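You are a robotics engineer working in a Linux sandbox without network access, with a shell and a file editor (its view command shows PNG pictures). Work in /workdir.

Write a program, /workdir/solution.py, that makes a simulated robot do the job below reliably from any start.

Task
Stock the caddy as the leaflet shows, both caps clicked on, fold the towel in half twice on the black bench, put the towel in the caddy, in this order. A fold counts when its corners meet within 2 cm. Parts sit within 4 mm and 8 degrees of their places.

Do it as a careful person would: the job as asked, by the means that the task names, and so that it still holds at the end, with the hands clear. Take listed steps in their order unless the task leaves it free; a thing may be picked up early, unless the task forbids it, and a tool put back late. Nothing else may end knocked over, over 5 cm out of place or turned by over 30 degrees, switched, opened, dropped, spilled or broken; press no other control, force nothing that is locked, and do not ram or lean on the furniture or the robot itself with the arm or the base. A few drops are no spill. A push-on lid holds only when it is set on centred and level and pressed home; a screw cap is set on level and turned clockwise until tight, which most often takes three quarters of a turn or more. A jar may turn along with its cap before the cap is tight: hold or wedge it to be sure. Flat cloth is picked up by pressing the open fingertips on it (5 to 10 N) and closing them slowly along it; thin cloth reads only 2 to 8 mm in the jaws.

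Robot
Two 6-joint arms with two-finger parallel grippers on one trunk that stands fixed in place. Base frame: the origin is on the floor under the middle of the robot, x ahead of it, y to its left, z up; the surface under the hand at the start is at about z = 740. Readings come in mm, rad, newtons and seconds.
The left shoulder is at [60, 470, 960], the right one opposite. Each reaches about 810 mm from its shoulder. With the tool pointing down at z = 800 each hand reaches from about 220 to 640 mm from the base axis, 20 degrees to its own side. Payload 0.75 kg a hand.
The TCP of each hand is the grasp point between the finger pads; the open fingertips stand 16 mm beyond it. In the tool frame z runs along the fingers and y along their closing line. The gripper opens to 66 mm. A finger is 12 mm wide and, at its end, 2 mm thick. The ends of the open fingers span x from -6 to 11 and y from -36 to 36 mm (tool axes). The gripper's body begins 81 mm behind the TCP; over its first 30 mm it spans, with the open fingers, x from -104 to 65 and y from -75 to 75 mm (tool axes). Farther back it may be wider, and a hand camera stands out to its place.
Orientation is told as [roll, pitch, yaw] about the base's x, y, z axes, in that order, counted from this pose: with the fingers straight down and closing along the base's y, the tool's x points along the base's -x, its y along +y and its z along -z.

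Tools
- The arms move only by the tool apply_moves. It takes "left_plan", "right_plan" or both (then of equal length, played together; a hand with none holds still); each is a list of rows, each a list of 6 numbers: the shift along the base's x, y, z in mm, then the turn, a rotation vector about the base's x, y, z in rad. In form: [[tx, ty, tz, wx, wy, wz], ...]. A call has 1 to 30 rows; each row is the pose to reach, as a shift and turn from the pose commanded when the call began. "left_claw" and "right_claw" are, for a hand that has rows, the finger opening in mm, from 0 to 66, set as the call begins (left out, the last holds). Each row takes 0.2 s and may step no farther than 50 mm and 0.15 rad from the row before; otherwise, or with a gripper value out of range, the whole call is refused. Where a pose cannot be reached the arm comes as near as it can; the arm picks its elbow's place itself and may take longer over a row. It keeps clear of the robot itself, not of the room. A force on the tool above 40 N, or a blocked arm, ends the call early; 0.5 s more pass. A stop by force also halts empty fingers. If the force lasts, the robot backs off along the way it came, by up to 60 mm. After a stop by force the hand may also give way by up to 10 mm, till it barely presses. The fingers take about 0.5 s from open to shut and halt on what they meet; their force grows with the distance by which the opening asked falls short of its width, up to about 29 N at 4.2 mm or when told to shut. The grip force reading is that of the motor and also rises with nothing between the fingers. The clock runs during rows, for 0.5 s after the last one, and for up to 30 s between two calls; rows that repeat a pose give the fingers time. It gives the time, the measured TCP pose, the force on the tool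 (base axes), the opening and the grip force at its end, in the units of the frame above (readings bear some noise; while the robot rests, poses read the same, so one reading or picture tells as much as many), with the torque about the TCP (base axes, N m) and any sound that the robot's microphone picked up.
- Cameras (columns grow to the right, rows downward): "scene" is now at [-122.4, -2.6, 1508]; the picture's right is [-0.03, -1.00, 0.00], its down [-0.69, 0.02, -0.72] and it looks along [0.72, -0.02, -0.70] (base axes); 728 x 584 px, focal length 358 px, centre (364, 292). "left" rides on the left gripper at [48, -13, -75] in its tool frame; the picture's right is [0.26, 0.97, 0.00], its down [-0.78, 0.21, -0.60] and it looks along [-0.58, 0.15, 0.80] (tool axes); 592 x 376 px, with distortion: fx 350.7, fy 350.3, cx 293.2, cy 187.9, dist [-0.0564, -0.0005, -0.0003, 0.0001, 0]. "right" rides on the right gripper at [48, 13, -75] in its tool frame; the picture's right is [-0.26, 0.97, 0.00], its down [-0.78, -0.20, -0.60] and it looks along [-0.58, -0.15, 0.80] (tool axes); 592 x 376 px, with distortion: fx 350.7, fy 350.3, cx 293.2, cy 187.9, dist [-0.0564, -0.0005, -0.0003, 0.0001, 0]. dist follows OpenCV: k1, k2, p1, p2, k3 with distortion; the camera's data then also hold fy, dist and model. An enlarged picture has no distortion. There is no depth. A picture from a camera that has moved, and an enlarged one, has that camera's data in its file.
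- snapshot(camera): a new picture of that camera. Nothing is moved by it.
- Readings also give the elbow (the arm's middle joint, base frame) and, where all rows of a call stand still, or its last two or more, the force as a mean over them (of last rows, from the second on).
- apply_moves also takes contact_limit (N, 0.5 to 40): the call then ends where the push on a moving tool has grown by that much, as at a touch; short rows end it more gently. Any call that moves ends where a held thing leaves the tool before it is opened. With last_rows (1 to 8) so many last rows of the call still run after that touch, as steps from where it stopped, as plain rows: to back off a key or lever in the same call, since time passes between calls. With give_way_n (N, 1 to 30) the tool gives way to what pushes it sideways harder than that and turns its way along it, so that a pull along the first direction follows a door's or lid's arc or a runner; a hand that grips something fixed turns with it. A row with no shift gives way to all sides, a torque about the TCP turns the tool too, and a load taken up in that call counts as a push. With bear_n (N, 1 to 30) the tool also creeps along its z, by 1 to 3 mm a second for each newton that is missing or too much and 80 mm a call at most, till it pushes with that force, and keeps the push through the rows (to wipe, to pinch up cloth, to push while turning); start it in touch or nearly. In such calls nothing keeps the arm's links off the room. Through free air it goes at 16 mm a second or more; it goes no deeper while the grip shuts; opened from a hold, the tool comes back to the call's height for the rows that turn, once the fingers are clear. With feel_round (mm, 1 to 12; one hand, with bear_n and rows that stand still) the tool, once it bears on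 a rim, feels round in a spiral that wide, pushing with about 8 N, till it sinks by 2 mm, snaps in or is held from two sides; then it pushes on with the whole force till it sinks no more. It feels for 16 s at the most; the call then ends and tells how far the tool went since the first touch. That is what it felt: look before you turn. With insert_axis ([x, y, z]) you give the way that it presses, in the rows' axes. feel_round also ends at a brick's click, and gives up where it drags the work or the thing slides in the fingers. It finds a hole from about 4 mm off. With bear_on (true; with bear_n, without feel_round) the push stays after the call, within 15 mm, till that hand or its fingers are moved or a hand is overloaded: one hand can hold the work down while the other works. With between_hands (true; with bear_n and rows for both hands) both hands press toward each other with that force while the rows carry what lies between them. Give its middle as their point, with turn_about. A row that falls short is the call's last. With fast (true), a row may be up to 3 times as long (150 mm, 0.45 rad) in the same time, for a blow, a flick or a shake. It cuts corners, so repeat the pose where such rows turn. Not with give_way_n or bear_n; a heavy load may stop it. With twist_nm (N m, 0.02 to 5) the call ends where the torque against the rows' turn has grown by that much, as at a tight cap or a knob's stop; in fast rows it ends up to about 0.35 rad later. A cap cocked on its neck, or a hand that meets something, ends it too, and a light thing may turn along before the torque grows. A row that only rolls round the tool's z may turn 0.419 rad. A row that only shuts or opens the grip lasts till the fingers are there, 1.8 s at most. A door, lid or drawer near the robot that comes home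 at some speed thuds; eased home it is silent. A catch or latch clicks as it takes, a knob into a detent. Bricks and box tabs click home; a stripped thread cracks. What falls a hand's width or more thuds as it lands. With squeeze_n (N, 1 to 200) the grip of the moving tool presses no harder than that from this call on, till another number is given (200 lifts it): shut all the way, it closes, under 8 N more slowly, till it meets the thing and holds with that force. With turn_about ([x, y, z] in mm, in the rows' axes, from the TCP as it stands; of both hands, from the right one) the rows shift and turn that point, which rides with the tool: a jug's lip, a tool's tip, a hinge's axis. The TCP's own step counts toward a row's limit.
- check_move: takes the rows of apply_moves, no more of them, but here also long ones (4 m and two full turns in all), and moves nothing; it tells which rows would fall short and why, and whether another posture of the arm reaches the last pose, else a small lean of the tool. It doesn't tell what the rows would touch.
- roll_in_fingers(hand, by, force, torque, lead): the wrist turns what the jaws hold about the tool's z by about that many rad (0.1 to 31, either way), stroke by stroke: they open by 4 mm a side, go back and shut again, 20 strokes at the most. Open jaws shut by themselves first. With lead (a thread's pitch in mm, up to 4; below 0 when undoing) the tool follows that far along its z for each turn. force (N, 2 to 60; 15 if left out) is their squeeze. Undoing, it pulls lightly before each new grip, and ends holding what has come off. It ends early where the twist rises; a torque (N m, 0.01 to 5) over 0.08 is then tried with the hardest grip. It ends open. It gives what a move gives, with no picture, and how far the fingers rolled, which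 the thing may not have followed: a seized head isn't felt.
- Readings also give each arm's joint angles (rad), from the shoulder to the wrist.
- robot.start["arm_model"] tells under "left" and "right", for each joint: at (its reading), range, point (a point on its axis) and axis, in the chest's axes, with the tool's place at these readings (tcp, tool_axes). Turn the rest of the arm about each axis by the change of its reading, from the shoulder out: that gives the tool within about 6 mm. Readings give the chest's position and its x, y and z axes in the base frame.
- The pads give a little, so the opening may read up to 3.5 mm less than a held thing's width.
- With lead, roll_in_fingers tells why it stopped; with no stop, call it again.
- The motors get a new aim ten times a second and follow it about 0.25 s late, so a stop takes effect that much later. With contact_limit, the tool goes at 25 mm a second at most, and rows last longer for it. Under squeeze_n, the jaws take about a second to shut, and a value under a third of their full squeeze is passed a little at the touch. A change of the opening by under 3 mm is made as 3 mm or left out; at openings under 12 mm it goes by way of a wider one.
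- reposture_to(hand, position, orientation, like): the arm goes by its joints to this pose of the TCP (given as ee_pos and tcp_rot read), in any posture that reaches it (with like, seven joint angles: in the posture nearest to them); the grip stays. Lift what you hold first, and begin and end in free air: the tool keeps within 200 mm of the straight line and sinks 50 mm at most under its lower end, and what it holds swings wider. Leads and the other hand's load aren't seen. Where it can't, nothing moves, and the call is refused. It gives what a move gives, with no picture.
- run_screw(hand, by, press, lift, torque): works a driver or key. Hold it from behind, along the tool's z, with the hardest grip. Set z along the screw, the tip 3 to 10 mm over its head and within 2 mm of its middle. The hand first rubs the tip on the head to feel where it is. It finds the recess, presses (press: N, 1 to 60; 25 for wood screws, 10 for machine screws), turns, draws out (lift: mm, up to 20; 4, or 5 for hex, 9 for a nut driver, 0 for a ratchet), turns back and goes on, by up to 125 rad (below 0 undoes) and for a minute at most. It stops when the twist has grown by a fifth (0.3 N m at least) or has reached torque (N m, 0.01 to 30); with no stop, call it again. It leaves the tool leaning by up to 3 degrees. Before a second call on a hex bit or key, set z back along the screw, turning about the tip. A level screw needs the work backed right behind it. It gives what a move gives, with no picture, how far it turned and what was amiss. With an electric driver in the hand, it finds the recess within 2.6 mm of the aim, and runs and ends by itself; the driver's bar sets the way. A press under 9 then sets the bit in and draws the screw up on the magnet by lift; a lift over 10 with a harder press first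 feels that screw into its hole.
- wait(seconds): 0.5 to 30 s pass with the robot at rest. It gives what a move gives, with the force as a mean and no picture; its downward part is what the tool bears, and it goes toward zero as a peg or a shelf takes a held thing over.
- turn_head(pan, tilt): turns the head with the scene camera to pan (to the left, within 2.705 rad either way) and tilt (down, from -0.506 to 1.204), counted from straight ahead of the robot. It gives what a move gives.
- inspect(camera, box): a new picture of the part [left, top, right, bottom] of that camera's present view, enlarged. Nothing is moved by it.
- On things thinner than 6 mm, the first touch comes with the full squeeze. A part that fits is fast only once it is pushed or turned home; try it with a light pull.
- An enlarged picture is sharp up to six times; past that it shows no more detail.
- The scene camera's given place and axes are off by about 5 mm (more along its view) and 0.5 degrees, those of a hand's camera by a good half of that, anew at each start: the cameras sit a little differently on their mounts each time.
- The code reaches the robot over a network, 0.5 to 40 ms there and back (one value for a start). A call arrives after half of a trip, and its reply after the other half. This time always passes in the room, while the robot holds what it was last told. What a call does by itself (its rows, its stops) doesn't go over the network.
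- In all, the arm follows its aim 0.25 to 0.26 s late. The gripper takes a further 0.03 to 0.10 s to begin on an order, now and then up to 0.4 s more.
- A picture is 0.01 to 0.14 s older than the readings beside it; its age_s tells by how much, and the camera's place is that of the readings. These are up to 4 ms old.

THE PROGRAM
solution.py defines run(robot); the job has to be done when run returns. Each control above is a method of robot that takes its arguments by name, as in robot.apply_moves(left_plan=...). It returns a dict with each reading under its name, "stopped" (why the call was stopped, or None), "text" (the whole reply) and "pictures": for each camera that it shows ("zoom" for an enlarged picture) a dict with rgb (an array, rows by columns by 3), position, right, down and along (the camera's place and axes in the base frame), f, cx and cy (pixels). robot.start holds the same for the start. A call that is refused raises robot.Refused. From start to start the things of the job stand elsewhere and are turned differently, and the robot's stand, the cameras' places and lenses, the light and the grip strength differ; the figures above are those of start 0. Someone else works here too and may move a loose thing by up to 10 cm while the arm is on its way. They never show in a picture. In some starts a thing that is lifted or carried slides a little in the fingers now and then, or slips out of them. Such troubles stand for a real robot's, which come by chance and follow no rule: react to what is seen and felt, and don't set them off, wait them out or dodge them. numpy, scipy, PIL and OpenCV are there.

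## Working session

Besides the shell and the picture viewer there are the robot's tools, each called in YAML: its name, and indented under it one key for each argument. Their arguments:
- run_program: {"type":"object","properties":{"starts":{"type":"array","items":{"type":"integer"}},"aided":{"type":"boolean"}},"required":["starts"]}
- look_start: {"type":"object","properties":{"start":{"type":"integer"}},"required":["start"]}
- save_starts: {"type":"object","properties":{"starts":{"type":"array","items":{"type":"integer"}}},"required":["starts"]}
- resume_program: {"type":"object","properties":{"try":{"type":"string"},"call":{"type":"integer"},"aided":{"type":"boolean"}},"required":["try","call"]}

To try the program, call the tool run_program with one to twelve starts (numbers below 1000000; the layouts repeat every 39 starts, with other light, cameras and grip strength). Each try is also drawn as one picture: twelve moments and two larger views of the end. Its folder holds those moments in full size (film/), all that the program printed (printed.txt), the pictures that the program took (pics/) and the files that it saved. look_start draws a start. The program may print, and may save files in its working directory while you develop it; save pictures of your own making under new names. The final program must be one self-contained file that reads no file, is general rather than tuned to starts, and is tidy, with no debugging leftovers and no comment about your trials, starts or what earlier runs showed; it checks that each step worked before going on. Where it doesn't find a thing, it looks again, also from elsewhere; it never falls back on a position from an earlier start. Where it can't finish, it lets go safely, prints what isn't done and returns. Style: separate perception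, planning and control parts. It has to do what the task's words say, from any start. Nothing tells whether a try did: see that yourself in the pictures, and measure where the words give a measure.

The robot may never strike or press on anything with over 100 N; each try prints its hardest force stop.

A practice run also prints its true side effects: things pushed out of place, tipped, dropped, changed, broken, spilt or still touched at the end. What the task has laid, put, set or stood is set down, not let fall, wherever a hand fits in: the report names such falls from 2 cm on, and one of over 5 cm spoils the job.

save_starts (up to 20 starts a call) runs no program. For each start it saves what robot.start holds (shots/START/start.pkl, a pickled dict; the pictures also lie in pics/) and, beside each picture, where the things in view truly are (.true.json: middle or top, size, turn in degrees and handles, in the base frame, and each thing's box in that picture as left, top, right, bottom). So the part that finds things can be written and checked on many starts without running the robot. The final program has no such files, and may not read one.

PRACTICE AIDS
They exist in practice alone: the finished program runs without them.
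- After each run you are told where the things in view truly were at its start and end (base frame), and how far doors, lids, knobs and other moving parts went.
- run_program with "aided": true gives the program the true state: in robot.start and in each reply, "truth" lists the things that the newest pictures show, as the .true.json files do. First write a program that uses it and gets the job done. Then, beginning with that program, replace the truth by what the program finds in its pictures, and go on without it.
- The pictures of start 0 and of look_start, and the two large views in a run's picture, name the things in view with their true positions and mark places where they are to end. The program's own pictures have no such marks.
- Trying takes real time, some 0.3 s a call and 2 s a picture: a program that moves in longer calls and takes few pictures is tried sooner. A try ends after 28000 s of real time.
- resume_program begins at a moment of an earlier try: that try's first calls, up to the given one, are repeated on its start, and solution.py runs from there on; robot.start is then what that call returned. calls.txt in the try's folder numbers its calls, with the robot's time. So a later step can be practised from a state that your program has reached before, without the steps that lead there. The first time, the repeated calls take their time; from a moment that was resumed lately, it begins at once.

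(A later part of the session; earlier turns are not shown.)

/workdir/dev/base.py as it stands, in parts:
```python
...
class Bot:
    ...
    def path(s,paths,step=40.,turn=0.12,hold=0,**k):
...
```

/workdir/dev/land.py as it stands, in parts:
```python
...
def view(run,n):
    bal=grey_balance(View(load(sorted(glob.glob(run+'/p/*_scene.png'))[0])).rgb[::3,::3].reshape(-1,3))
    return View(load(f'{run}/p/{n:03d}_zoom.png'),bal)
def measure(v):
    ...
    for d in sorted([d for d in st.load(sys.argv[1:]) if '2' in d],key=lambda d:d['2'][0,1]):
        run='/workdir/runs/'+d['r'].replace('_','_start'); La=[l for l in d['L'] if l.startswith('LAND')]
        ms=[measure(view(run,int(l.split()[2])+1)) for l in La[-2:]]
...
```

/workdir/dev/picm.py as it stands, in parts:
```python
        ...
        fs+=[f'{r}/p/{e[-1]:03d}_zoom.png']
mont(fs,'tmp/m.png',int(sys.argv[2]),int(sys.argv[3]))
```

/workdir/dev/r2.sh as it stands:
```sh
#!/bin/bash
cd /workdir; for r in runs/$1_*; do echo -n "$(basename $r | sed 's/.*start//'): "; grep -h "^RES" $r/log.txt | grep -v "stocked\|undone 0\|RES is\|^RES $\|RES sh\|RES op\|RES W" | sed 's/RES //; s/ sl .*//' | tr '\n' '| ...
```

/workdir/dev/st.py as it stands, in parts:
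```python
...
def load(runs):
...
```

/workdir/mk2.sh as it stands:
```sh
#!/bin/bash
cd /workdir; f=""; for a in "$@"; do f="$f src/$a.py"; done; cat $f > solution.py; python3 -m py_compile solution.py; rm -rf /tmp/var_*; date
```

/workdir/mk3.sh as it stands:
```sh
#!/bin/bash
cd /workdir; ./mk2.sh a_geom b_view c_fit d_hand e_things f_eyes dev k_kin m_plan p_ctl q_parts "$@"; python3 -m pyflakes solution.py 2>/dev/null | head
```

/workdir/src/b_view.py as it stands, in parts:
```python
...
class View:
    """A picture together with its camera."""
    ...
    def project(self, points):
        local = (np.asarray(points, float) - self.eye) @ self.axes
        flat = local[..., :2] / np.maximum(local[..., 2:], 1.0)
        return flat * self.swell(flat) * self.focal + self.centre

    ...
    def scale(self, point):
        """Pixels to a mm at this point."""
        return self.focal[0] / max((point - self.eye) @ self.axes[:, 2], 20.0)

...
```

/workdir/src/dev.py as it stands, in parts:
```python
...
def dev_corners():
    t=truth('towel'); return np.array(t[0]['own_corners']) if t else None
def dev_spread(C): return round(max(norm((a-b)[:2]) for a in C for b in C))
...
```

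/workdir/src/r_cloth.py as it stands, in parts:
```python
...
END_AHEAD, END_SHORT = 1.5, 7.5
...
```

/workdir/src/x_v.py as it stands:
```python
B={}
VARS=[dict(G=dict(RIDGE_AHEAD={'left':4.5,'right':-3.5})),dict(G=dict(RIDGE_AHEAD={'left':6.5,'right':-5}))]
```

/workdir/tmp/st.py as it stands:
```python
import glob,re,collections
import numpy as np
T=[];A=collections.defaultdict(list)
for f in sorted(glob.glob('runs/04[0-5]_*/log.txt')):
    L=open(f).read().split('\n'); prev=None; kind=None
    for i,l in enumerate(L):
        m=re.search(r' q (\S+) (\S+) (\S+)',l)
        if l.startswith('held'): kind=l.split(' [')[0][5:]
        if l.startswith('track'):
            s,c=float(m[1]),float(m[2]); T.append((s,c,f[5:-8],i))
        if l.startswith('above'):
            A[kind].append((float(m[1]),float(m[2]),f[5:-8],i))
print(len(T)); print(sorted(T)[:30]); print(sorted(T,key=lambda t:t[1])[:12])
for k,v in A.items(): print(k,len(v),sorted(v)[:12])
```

run_program:
  starts: [0,1,2,4,9,10,15,18,19,27,29,37]
  aided: true

```text
start 0: the program ran to its end; ended at 234 s after 145 calls; force stops 0; side effects: none; picture: runs/098_start0/film.png
truly, at the start (base frame, mm): round brush middle [511.0, 266.0, 768.0], turned -21.0 degrees; red tape roll middle [463.0, 371.0, 749.0], turned 154.0 degrees; blue tape roll middle [693.0, 206.0, 749.0], turned 159.0 degrees; waste bag roll middle [708.0, 277.0, 770.0], turned 23.0 degrees; peg cap middle [420.0, 268.0, 748.0], turned 67.0 degrees; peg cap middle [341.0, 217.0, 748.0], turned -77.0 degrees; towel middle [488.0, -34.0, 743.0], its own corners [[324.0, 166.0, 743.0], [346.0, -235.0, 743.0], [643.0, -228.0, 743.0], [621.0, 173.0, 743.0]], 100% lying open; black bench top [614.0, -30.0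, 740.0], turned 0.0 degrees; caddy top [460.0, -375.0, 744.0], turned -90.0 degrees; caddy middle [498.0, -375.0, 790.0], turned -90.0 degrees
truly, at the end (base frame, mm): round brush middle [347.0, 513.0, 768.0], turned -24.0 degrees; red tape roll middle [408.0, 513.0, 749.0], turned 153.0 degrees; blue tape roll middle [693.0, 206.0, 749.0], turned 159.0 degrees; waste bag roll middle [708.0, 277.0, 770.0], turned 23.0 degrees; peg cap middle [584.0, 517.0, 748.0], turned 64.0 degrees; peg cap middle [522.0, 517.0, 748.0], turned -78.0 degrees; towel middle [454.0, -390.0, 759.0], its own corners [[375.0, -313.0, 766.0], [377.0, -310.0, 747.0], [374.0, -301.0, 752.0], [371.0, -306.0, 760.0]], 26% lying open; black bench top [614.0, -30.0, 740.0], turned 0.0 degrees; caddy top [460.0, -375.0, 744.0], turned -90.0 degrees; caddy middle [497.0, -375.0, 790.0], turned -90.0 degrees

start 1: the program ran to its end; ended at 206 s after 132 calls; force stops 0; side effects: none; picture: runs/098_start1/film.png
truly, at the start (base frame, mm): round brush middle [244.0, 275.0, 768.0], turned 168.0 degrees; red tape roll middle [540.0, 407.0, 749.0], turned -113.0 degrees; blue tape roll middle [335.0, 242.0, 749.0], turned -109.0 degrees; waste bag roll middle [310.0, 405.0, 770.0], turned 28.0 degrees; peg cap middle [614.0, 235.0, 748.0], turned -56.0 degrees; peg cap middle [620.0, 350.0, 748.0], turned 21.0 degrees; towel middle [419.0, -24.0, 743.0], its own corners [[274.0, 190.0, 743.0], [261.0, -212.0, 743.0], [557.0, -231.0, 743.0], [571.0, 170.0, 743.0]], 100% lying open; black bench top [514.0, -30.0, 740.0], turned 0.0 degrees; caddy top [360.0, -375.0, 744.0], turned -90.0 degrees; caddy middle [398.0, -375.0, 790.0], turned -90.0 degrees
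truly, at the end (base frame, mm): round brush middle [244.0, 275.0, 768.0], turned 168.0 degrees; red tape roll middle [408.0, 516.0, 749.0], turned -113.0 degrees; blue tape roll middle [465.0, 515.0, 749.0], turned -109.0 degrees; waste bag roll middle [342.0, 513.0, 770.0], turned 28.0 degrees; peg cap middle [614.0, 235.0, 748.0], turned -56.0 degrees; peg cap middle [620.0, 350.0, 748.0], turned 21.0 degrees; towel middle [353.0, -394.0, 759.0], its own corners [[276.0, -318.0, 763.0], [298.0, -305.0, 747.0], [266.0, -306.0, 747.0], [270.0, -306.0, 756.0]], 25% lying open; black bench top [514.0, -30.0, 740.0], turned 0.0 degrees; caddy top [360.0, -375.0, 744.0], turned -90.0 degrees; caddy middle [397.0, -375.0, 790.0], turned -90.0 degrees; leaflet middle [713.0, -358.0, 873.0], turned -93.0 degrees

start 2: the program ran to its end; ended at 230 s after 140 calls; force stops 0; side effects: none; picture: runs/098_start2/film.png
truly, at the start (base frame, mm): round brush middle [382.0, 295.0, 768.0], turned -23.0 degrees; red tape roll middle [591.0, 273.0, 749.0], turned -155.0 degrees; blue tape roll middle [672.0, 181.0, 749.0], turned -140.0 degrees; waste bag roll middle [428.0, 358.0, 770.0], turned 84.0 degrees; peg cap middle [426.0, 180.0, 748.0], turned -177.0 degrees; peg cap middle [278.0, 208.0, 748.0], turned 72.0 degrees; towel middle [439.0, -71.0, 743.0], its own corners [[287.0, 138.0, 743.0], [288.0, -265.0, 743.0], [585.0, -274.0, 743.0], [584.0, 129.0, 743.0]], 100% lying open; black bench top [564.0, -80.0, 740.0], turned 0.0 degrees; caddy top [410.0, -425.0, 744.0], turned -90.0 degrees; caddy middle [448.0, -425.0, 790.0], turned -90.0 degrees
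truly, at the end (base frame, mm): round brush middle [581.0, 515.0, 768.0], turned -27.0 degrees; red tape roll middle [591.0, 273.0, 749.0], turned -155.0 degrees; blue tape roll middle [672.0, 181.0, 749.0], turned -140.0 degrees; waste bag roll middle [347.0, 515.0, 770.0], turned 88.0 degrees; peg cap middle [464.0, 515.0, 748.0], turned -176.0 degrees; peg cap middle [519.0, 511.0, 748.0], turned 72.0 degrees; towel middle [404.0, -430.0, 757.0], its own corners [[333.0, -347.0, 766.0], [327.0, -351.0, 747.0], [323.0, -339.0, 751.0], [326.0, -339.0, 760.0]], 27% lying open; black bench top [564.0, -80.0, 740.0], turned 0.0 degrees; caddy top [410.0, -425.0, 744.0], turned -90.0 degrees; caddy middle [447.0, -425.0, 790.0], turned -90.0 degrees

start 4: the program ran to its end; ended at 227 s after 140 calls; force stops 0; side effects: none; picture: runs/098_start4/film.png
truly, at the start (base frame, mm): round brush middle [471.0, 322.0, 768.0], turned 41.0 degrees; red tape roll middle [421.0, 470.0, 749.0], turned 153.0 degrees; blue tape roll middle [600.0, 222.0, 749.0], turned 6.0 degrees; waste bag roll middle [391.0, 329.0, 770.0], turned 56.0 degrees; peg cap middle [412.0, 219.0, 748.0], turned -165.0 degrees; peg cap middle [508.0, 414.0, 748.0], turned 60.0 degrees; towel middle [516.0, -36.0, 743.0], its own corners [[369.0, 176.0, 743.0], [360.0, -226.0, 743.0], [657.0, -242.0, 743.0], [665.0, 160.0, 743.0]], 100% lying open; black bench top [614.0, -30.0, 740.0], turned 0.0 degrees; caddy top [460.0, -375.0, 744.0], turned -90.0 degrees
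truly, at the end (base frame, mm): round brush middle [403.0, 514.0, 768.0], turned 41.0 degrees; red tape roll middle [421.0, 470.0, 749.0], turned 153.0 degrees; blue tape roll middle [600.0, 222.0, 749.0], turned 6.0 degrees; waste bag roll middle [344.0, 514.0, 770.0], turned 56.0 degrees; peg cap middle [461.0, 515.0, 748.0], turned -165.0 degrees; peg cap middle [586.0, 513.0, 748.0], turned 59.0 degrees; towel middle [440.0, -395.0, 760.0], its own corners [[361.0, -313.0, 765.0], [368.0, -315.0, 747.0], [369.0, -307.0, 752.0], [355.0, -306.0, 758.0]], 26% lying open; black bench top [614.0, -30.0, 740.0], turned 0.0 degrees; caddy top [460.0, -375.0, 744.0], turned -90.0 degrees; caddy middle [497.0, -375.0, 790.0], turned -90.0 degrees

start 9: the program ran to its end; ended at 199 s after 130 calls; force stops 0; side effects: none; picture: runs/098_start9/film.png
truly, at the start (base frame, mm): round brush middle [609.0, 299.0, 768.0], turned 67.0 degrees; red tape roll middle [354.0, 438.0, 749.0], turned -143.0 degrees; blue tape roll middle [387.0, 243.0, 749.0], turned 163.0 degrees; waste bag roll middle [280.0, 439.0, 770.0], turned -11.0 degrees; peg cap middle [248.0, 339.0, 748.0], turned 49.0 degrees; peg cap middle [434.0, 389.0, 748.0], turned -149.0 degrees; towel middle [452.0, -9.0, 743.0], its own corners [[294.0, 196.0, 743.0], [305.0, -206.0, 743.0], [602.0, -208.0, 743.0], [591.0, 194.0, 743.0]], 100% lying open; black bench top [514.0, -30.0, 740.0], turned 0.0 degrees; caddy top [360.0, -375.0, 744.0], turned -90.0 degrees; caddy middle [398.0, -375.0, 790.0], turned -90.0 degrees
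truly, at the end (base frame, mm): round brush middle [609.0, 299.0, 768.0], turned 67.0 degrees; red tape roll middle [354.0, 438.0, 749.0], turned -143.0 degrees; blue tape roll middle [346.0, 515.0, 749.0], turned 163.0 degrees; waste bag roll middle [280.0, 439.0, 770.0], turned -11.0 degrees; peg cap middle [248.0, 339.0, 748.0], turned 49.0 degrees; peg cap middle [406.0, 516.0, 748.0], turned -149.0 degrees; towel middle [328.0, -387.0, 758.0], its own corners [[248.0, -310.0, 767.0], [252.0, -306.0, 747.0], [245.0, -301.0, 752.0], [243.0, -302.0, 759.0]], 26% lying open; black bench top [514.0, -30.0, 740.0], turned 0.0 degrees; caddy top [360.0, -375.0, 744.0], turned -90.0 degrees; caddy middle [397.0, -375.0, 790.0], turned -90.0 degrees

start 10: the program ran to its end; ended at 227 s after 140 calls; force stops 0; side effects: none; picture: runs/098_start10/film.png
truly, at the start (base frame, mm): round brush middle [334.0, 305.0, 768.0], turned 169.0 degrees; red tape roll middle [563.0, 255.0, 749.0], turned -150.0 degrees; blue tape roll middle [454.0, 272.0, 749.0], turned -118.0 degrees; waste bag roll middle [415.0, 454.0, 770.0], turned 69.0 degrees; peg cap middle [431.0, 372.0, 748.0], turned -127.0 degrees; peg cap middle [471.0, 193.0, 748.0], turned -86.0 degrees; towel middle [421.0, -90.0, 743.0], its own corners [[274.0, 122.0, 743.0], [265.0, -280.0, 743.0], [562.0, -296.0, 743.0], [570.0, 106.0, 743.0]], 100% lying open; black bench top [564.0, -80.0, 740.0], turned 0.0 degrees; caddy top [410.0, -425.0, 744.0], turned -90.0 degrees; caddy middle [448.0, -425.0, 790.0], turned -90.0 degrees; leaflet middle [761.0, -337.0, 873.0], turned -93.0 degrees
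truly, at the end (base frame, mm): round brush middle [343.0, 512.0, 768.0], turned 169.0 degrees; red tape roll middle [406.0, 513.0, 749.0], turned -150.0 degrees; blue tape roll middle [465.0, 515.0, 749.0], turned -118.0 degrees; waste bag roll middle [413.0, 443.0, 770.0], turned 65.0 degrees; peg cap middle [525.0, 515.0, 748.0], turned -126.0 degrees; peg cap middle [582.0, 517.0, 748.0], turned -85.0 degrees; towel middle [405.0, -435.0, 758.0], its own corners [[319.0, -353.0, 765.0], [328.0, -359.0, 747.0], [328.0, -348.0, 752.0], [318.0, -349.0, 759.0]], 26% lying open; black bench top [564.0, -80.0, 740.0], turned 0.0 degrees; caddy top [410.0, -425.0, 744.0], turned -90.0 degrees; caddy middle [447.0, -425.0, 790.0], turned -90.0 degrees

start 15: the program ran to its end; ended at 209 s after 128 calls; force stops 0; side effects: none; picture: runs/098_start15/film.png
truly, at the start (base frame, mm): round brush middle [697.0, 350.0, 768.0], turned -23.0 degrees; red tape roll middle [594.0, 323.0, 749.0], turned 7.0 degrees; blue tape roll middle [426.0, 238.0, 749.0], turned -90.0 degrees; waste bag roll middle [565.0, 233.0, 770.0], turned -97.0 degrees; peg cap middle [333.0, 224.0, 748.0], turned 162.0 degrees; peg cap middle [680.0, 186.0, 748.0], turned -170.0 degrees; towel middle [467.0, -38.0, 743.0], its own corners [[307.0, 166.0, 743.0], [321.0, -236.0, 743.0], [618.0, -236.0, 743.0], [604.0, 166.0, 743.0]], 100% lying open; black bench top [614.0, -30.0, 740.0], turned 0.0 degrees; caddy top [460.0, -375.0, 744.0], turned -90.0 degrees; caddy middle [498.0, -375.0, 790.0], turned -90.0 degrees
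truly, at the end (base frame, mm): round brush middle [697.0, 350.0, 768.0], turned -23.0 degrees; red tape roll middle [594.0, 323.0, 749.0], turned 7.0 degrees; blue tape roll middle [406.0, 514.0, 749.0], turned -90.0 degrees; waste bag roll middle [349.0, 512.0, 770.0], turned -98.0 degrees; peg cap middle [463.0, 514.0, 748.0], turned 161.0 degrees; peg cap middle [680.0, 186.0, 748.0], turned -170.0 degrees; towel middle [446.0, -400.0, 761.0], its own corners [[360.0, -324.0, 765.0], [367.0, -323.0, 747.0], [368.0, -319.0, 752.0], [357.0, -319.0, 759.0]], 24% lying open; black bench top [614.0, -30.0, 740.0], turned 0.0 degrees; caddy top [460.0, -375.0, 744.0], turned -90.0 degrees; caddy middle [497.0, -375.0, 790.0], turned -90.0 degrees

start 18: the program ran to its end; ended at 211 s after 134 calls; force stops 0; side effects: none; picture: runs/098_start18/film.png
truly, at the start (base frame, mm): round brush middle [349.0, 470.0, 768.0], turned -139.0 degrees; red tape roll middle [593.0, 269.0, 749.0], turned 174.0 degrees; blue tape roll middle [245.0, 227.0, 749.0], turned 11.0 degrees; waste bag roll middle [318.0, 216.0, 770.0], turned 42.0 degrees; peg cap middle [566.0, 190.0, 748.0], turned -123.0 degrees; peg cap middle [321.0, 313.0, 748.0], turned -5.0 degrees; towel middle [389.0, -21.0, 743.0], its own corners [[237.0, 188.0, 743.0], [238.0, -215.0, 743.0], [535.0, -224.0, 743.0], [534.0, 179.0, 743.0]], 100% lying open; black bench top [514.0, -30.0, 740.0], turned 0.0 degrees; caddy top [360.0, -375.0, 744.0], turned -90.0 degrees; caddy middle [398.0, -375.0, 790.0], turned -90.0 degrees; leaflet middle [721.0, -337.0, 873.0], turned -91.0 degrees
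truly, at the end (base frame, mm): round brush middle [349.0, 456.0, 768.0], turned -143.0 degrees; red tape roll middle [593.0, 269.0, 749.0], turned 174.0 degrees; blue tape roll middle [245.0, 227.0, 749.0], turned 11.0 degrees; waste bag roll middle [350.0, 518.0, 770.0], turned 42.0 degrees; peg cap middle [411.0, 519.0, 748.0], turned -122.0 degrees; peg cap middle [466.0, 517.0, 748.0], turned -4.0 degrees; towel middle [334.0, -389.0, 758.0], its own corners [[272.0, -297.0, 766.0], [263.0, -297.0, 747.0], [263.0, -292.0, 752.0], [269.0, -291.0, 759.0]], 25% lying open; black bench top [514.0, -30.0, 740.0], turned 0.0 degrees; caddy top [360.0, -375.0, 744.0], turned -90.0 degrees; caddy middle [397.0, -375.0, 790.0], turned -90.0 degrees; leaflet middle [721.0, -337.0, 873.0], turned -91.0 degrees

start 19: the program ran to its end; ended at 223 s after 141 calls; force stops 0; side effects: none; picture: runs/098_start19/film.png
truly, at the start (base frame, mm): round brush middle [304.0, 379.0, 768.0], turned 1.0 degrees; red tape roll middle [377.0, 408.0, 749.0], turned 18.0 degrees; blue tape roll middle [523.0, 238.0, 749.0], turned 62.0 degrees; waste bag roll middle [711.0, 417.0, 770.0], turned 144.0 degrees; peg cap middle [576.0, 339.0, 748.0], turned -50.0 degrees; peg cap middle [504.0, 373.0, 748.0], turned -1.0 degrees; towel middle [476.0, -37.0, 743.0], its own corners [[339.0, 183.0, 743.0], [311.0, -219.0, 743.0], [606.0, -249.0, 743.0], [635.0, 151.0, 743.0]], 100% lying open; black bench top [564.0, -30.0, 740.0], turned 0.0 degrees; caddy top [410.0, -375.0, 744.0], turned -90.0 degrees; caddy middle [448.0, -375.0, 790.0], turned -90.0 degrees
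truly, at the end (base frame, mm): round brush middle [346.0, 513.0, 768.0], turned 1.0 degrees; red tape roll middle [404.0, 515.0, 749.0], turned 18.0 degrees; blue tape roll middle [468.0, 515.0, 749.0], turned 61.0 degrees; waste bag roll middle [711.0, 417.0, 770.0], turned 144.0 degrees; peg cap middle [576.0, 339.0, 748.0], turned -50.0 degrees; peg cap middle [523.0, 514.0, 748.0], turned -1.0 degrees; towel middle [400.0, -385.0, 758.0], its own corners [[327.0, -292.0, 768.0], [326.0, -305.0, 747.0], [325.0, -293.0, 751.0], [320.0, -289.0, 759.0]], 26% lying open; black bench top [564.0, -30.0, 740.0], turned 0.0 degrees; caddy top [410.0, -375.0, 744.0], turned -90.0 degrees; caddy middle [447.0, -375.0, 790.0], turned -90.0 degrees

start 27: the program ran to its end; ended at 193 s after 121 calls; force stops 0; side effects: none; picture: runs/098_start27/film.png
truly, at the start (base frame, mm): round brush middle [417.0, 453.0, 768.0], turned -120.0 degrees; red tape roll middle [681.0, 152.0, 749.0], turned -125.0 degrees; blue tape roll middle [342.0, 334.0, 749.0], turned 35.0 degrees; waste bag roll middle [481.0, 223.0, 770.0], turned -109.0 degrees; peg cap middle [618.0, 357.0, 748.0], turned 127.0 degrees; peg cap middle [593.0, 235.0, 748.0], turned -39.0 degrees; towel middle [470.0, -26.0, 743.0], its own corners [[329.0, 191.0, 743.0], [309.0, -211.0, 743.0], [605.0, -236.0, 743.0], [625.0, 166.0, 743.0]], 100% lying open; black bench top [614.0, -30.0, 740.0], turned 0.0 degrees; caddy top [460.0, -375.0, 744.0], turned -90.0 degrees
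truly, at the end (base frame, mm): round brush middle [417.0, 440.0, 768.0], turned -118.0 degrees; red tape roll middle [681.0, 152.0, 749.0], turned -125.0 degrees; blue tape roll middle [405.0, 514.0, 749.0], turned 34.0 degrees; waste bag roll middle [345.0, 516.0, 770.0], turned -110.0 degrees; peg cap middle [618.0, 357.0, 748.0], turned 127.0 degrees; peg cap middle [589.0, 234.0, 748.0], turned -41.0 degrees; towel middle [444.0, -385.0, 758.0], its own corners [[364.0, -308.0, 767.0], [368.0, -303.0, 747.0], [361.0, -294.0, 752.0], [359.0, -301.0, 760.0]], 27% lying open; black bench top [614.0, -30.0, 740.0], turned 0.0 degrees; caddy top [460.0, -375.0, 744.0], turned -90.0 degrees; caddy middle [497.0, -375.0, 790.0], turned -90.0 degrees

start 29: the program ran to its end; ended at 204 s after 129 calls; force stops 0; side effects: none; picture: runs/098_start29/film.png
truly, at the start (base frame, mm): round brush middle [705.0, 365.0, 768.0], turned -7.0 degrees; red tape roll middle [392.0, 317.0, 749.0], turned -15.0 degrees; blue tape roll middle [491.0, 342.0, 749.0], turned 130.0 degrees; waste bag roll middle [706.0, 205.0, 770.0], turned 45.0 degrees; peg cap middle [445.0, 459.0, 748.0], turned -48.0 degrees; peg cap middle [409.0, 246.0, 748.0], turned 16.0 degrees; towel middle [528.0, -31.0, 743.0], its own corners [[379.0, 180.0, 743.0], [374.0, -222.0, 743.0], [670.0, -236.0, 743.0], [676.0, 166.0, 743.0]], 100% lying open; black bench top [664.0, -30.0, 740.0], turned 0.0 degrees; caddy top [510.0, -375.0, 744.0], turned -90.0 degrees
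truly, at the end (base frame, mm): round brush middle [705.0, 365.0, 768.0], turned -7.0 degrees; red tape roll middle [347.0, 516.0, 749.0], turned -15.0 degrees; blue tape roll middle [408.0, 516.0, 749.0], turned 130.0 degrees; waste bag roll middle [706.0, 205.0, 770.0], turned 45.0 degrees; peg cap middle [445.0, 459.0, 748.0], turned -48.0 degrees; peg cap middle [465.0, 517.0, 748.0], turned 15.0 degrees; towel middle [511.0, -390.0, 759.0], its own corners [[431.0, -313.0, 765.0], [432.0, -317.0, 747.0], [426.0, -303.0, 750.0], [426.0, -305.0, 759.0]], 26% lying open; black bench top [664.0, -30.0, 740.0], turned 0.0 degrees; caddy top [510.0, -375.0, 744.0], turned -90.0 degrees; caddy middle [547.0, -375.0, 790.0], turned -90.0 degrees

start 37: the program ran to its end; ended at 220 s after 140 calls; force stops 0; side effects: none; picture: runs/098_start37/film.png
truly, at the start (base frame, mm): round brush middle [358.0, 423.0, 768.0], turned 113.0 degrees; red tape roll middle [572.0, 416.0, 749.0], turned 31.0 degrees; blue tape roll middle [478.0, 237.0, 749.0], turned -101.0 degrees; waste bag roll middle [501.0, 487.0, 770.0], turned -97.0 degrees; peg cap middle [356.0, 302.0, 748.0], turned 112.0 degrees; peg cap middle [563.0, 286.0, 748.0], turned -41.0 degrees; towel middle [516.0, -44.0, 743.0], its own corners [[365.0, 166.0, 743.0], [363.0, -236.0, 743.0], [660.0, -247.0, 743.0], [662.0, 154.0, 743.0]], 100% lying open; black bench top [614.0, -30.0, 740.0], turned 0.0 degrees; caddy top [460.0, -375.0, 744.0], turned -90.0 degrees; caddy middle [498.0, -375.0, 790.0], turned -90.0 degrees
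truly, at the end (base frame, mm): round brush middle [346.0, 511.0, 768.0], turned 113.0 degrees; red tape roll middle [572.0, 416.0, 749.0], turned 31.0 degrees; blue tape roll middle [405.0, 514.0, 749.0], turned -101.0 degrees; waste bag roll middle [468.0, 477.0, 756.0], turned -61.0 degrees; peg cap middle [463.0, 515.0, 748.0], turned 112.0 degrees; peg cap middle [529.0, 516.0, 748.0], turned -30.0 degrees; towel middle [449.0, -393.0, 759.0], its own corners [[369.0, -314.0, 766.0], [379.0, -306.0, 747.0], [373.0, -304.0, 753.0], [366.0, -304.0, 759.0]], 25% lying open; black bench top [614.0, -30.0, 740.0], turned 0.0 degrees; caddy top [460.0, -375.0, 744.0], turned -90.0 degrees; caddy middle [497.0, -375.0, 790.0], turned -90.0 degrees
```

```bash
cd /workdir && dev/r2.sh 098 | sed "s/{'RIDGE_AHEAD': //; s/'left': //; s/'right': //; s/}}/}/" | sort -k2,3
```

```text
10: {4.5,-3.5}|F1 [2,-12] [-3,-12]|2 16 [[6,-3],[-2,-12],[7,-14]]|3 14 [[9,-6],[0,-11],[10,-10]]|
18: {4.5,-3.5}|F1 [6,-10] [1,-9]|2 16 [[-11,1],[1,-9],[-6,-12]]|3 10 [[-9,-0],[0,-5],[-6,-6]]|
9: {4.5,-3.5}|F1 [7,-11] [4,-10]|2 15 [[0,1],[5,-10],[5,-13]]|3 10 [[4,4],[7,-5],[9,-4]]|
4: {4.5,-3.5}|F1 [7,-12] [-3,-10]|2 17 [[5,3],[-4,-11],[10,-10]]|3 16 [[7,-2],[-1,-8],[13,-9]]|
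27: {4.5,-3.5}|F1 [7,-13] [4,-13]|2 14 [[-3,-1],[5,-12],[3,-12]]|3 14 [[4,5],[7,-9],[9,-2]]|
29: {4.5,-3.5}|F1 [9,-14] [2,-14]|2 15 [[-7,-6],[4,-14],[1,-15]]|3 15 [[1,-4],[6,-14],[6,-12]]|
37: {6.5,-5}|F1 [1,-9] [6,-9]|2 15 [[12,6],[6,-8],[12,-7]]|3 13 [[10,8],[6,-2],[13,-2]]|
15: {6.5,-5}|F1 [6,-10] [-1,-10]|2 12 [[4,1],[-1,-10],[8,-9]]|3 11 [[7,1],[-1,-4],[10,-4]]|
19: {6.5,-5}|F1 [6,-12] [1,-12]|2 19 [[2,-6],[2,-12],[6,-18]]|3 17 [[-1,-13],[1,-12],[6,-16]]|
0: {6.5,-5}|F1 [8,-12] [2,-9]|2 12 [[-2,1],[2,-9],[3,-10]]|3 12 [[2,3],[3,-9],[6,-4]]|
1: {6.5,-5}|F1 [8,-8] [51,-38]|2 63 [[38,-24],[52,-36],[45,-38]]|3 32 [[22,13],[32,1],[28,1]]|
2: {6.5,-5}|F1 [9,-14] [1,-13]|2 17 [[-13,-6],[2,-14],[-3,-16]]|3 13 [[-6,-4],[4,-12],[1,-12]]|
```

```bash
cd /workdir; python3 - <<'P'
import sys; sys.path.insert(0,'dev')
from land import *
T=[]
for d in st.load(['097']):
    if '3' not in d or d['r'][4:] not in('4000','4004','4010','4001'): continue
    run='/workdir/runs/'+d['r'].replace('_','_start')
    for tag in('PIC2','PICW','PIC3'):
        n=int([l for l in d['L'] if l.startswith(tag)][-1].split()[1]); p=load(f'{run}/p/{n:03d}_zoom.png'); v=View(p)
        C=np.array([t for t in p['truth'] if t['name']=='towel'][0]['own_corners']); u=v.project(C); c=u.mean(0)
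        im=cv2.getRectSubPix(p['rgb'][:,:,::-1].copy(),(220,150),tuple(map(float,c))); im=cv2.resize(im,None,fx=2.5,fy=2.5,interpolation=cv2.INTER_CUBIC)
        for k,q in enumerate(u): cv2.circle(im,tuple(int(x) for x in (q-c+[110,75])*2.5),3,[(0,0,255),(255,0,0),(0,255,0),(255,0,255)][k],-1)
        cv2.putText(im,f"{d['r']} {tag} {v.scale(C[0]):.1f}px/mm",(5,18),0,.6,(255,255,255),1); T.append(im)
cv2.imwrite('tmp/m.png',np.vstack([np.hstack(T[i:i+3]) for i in range(0,len(T),3)]))
P
```

```text
(no output)
```

View /workdir/tmp/m.png

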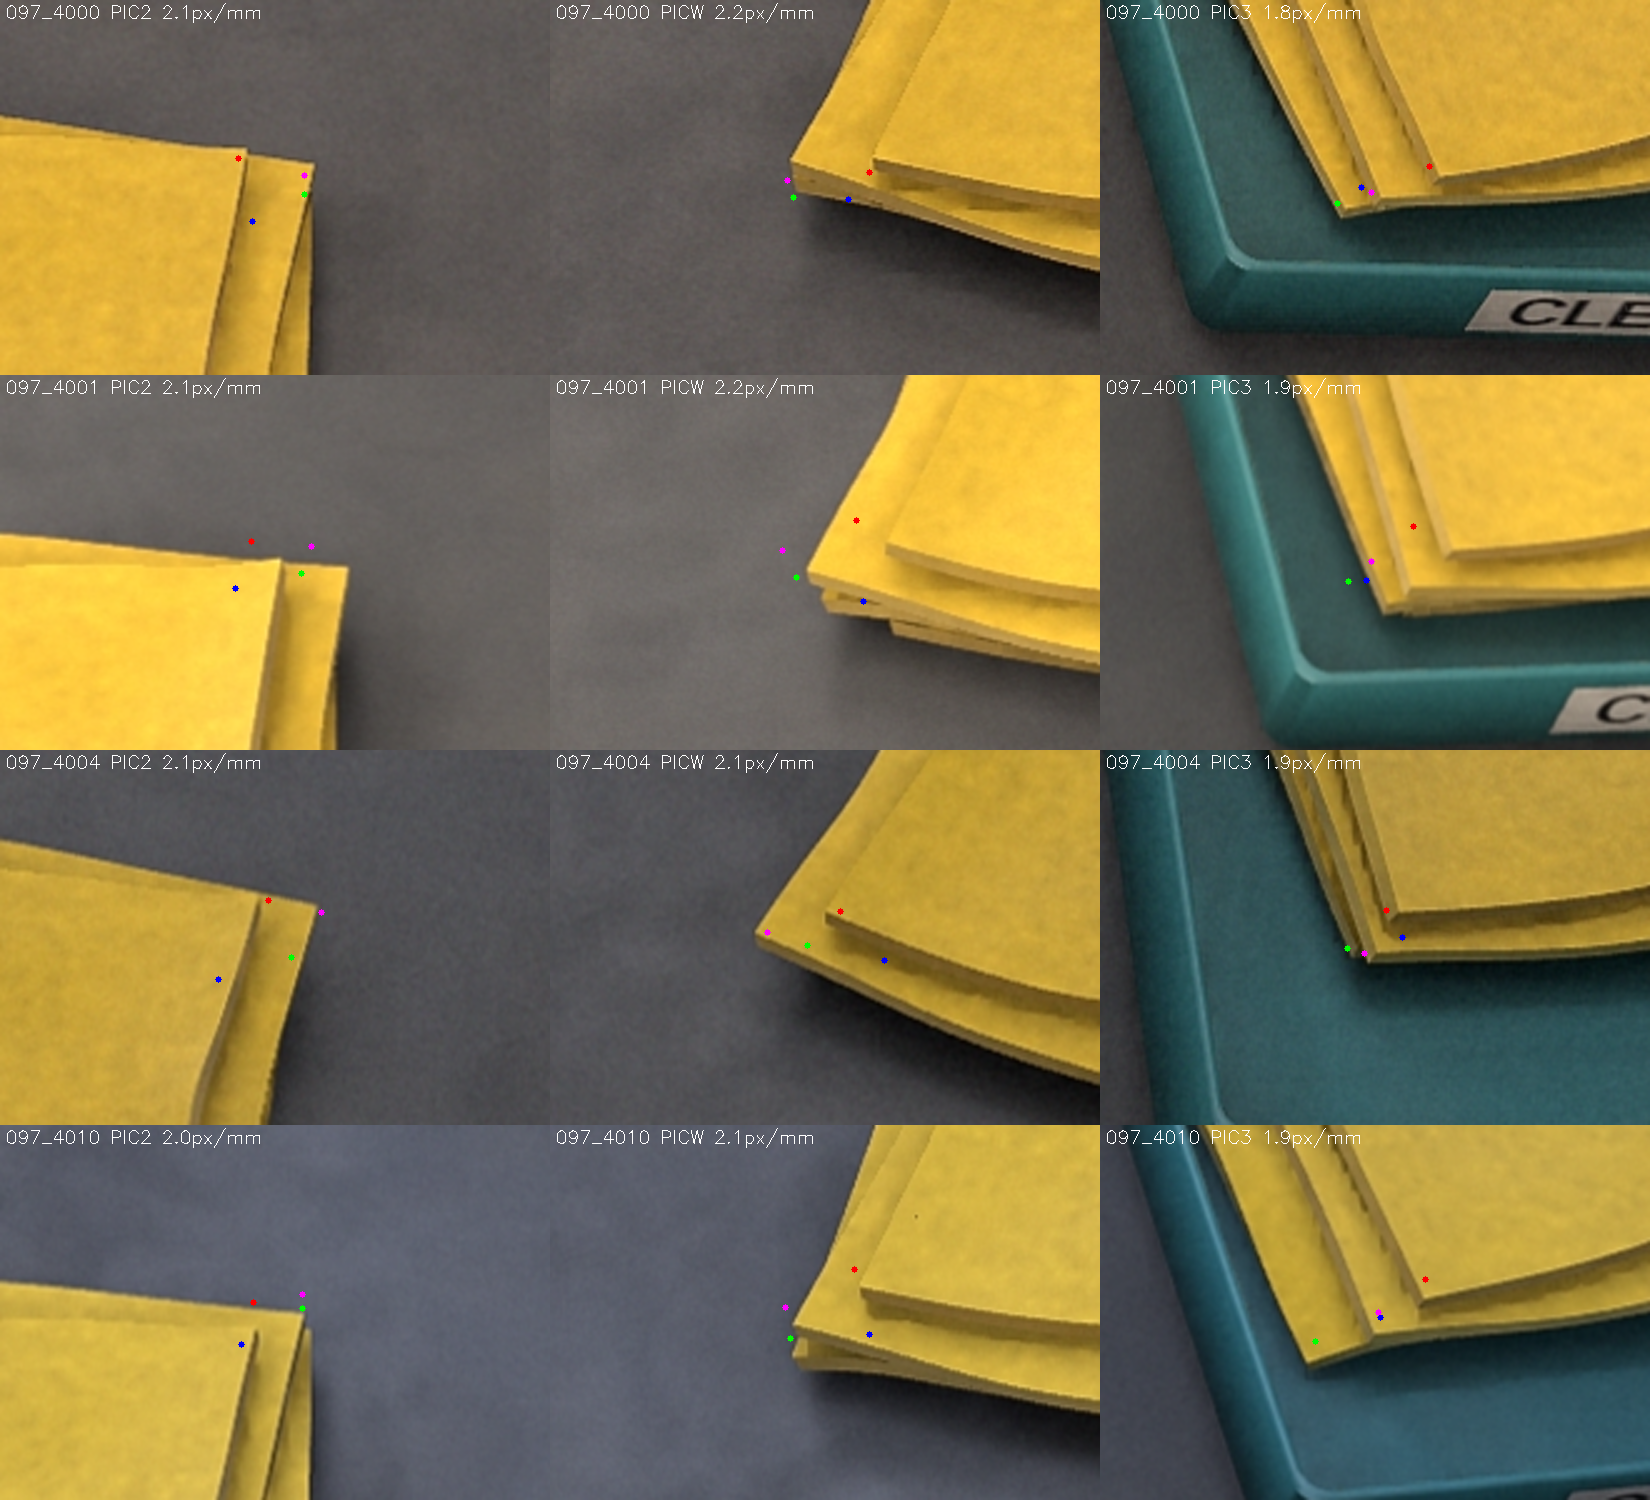

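```bash
cd /workdir && cat > src/x_v.py <<'P'
B={}
VARS=[dict(G=dict(END_SHORT=12.5,END_AHEAD=0.5))]
P
rm -rf /tmp/var_k; ./mk3.sh r_cloth x_v s_job x_k
```

```text
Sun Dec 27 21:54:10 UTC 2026
```

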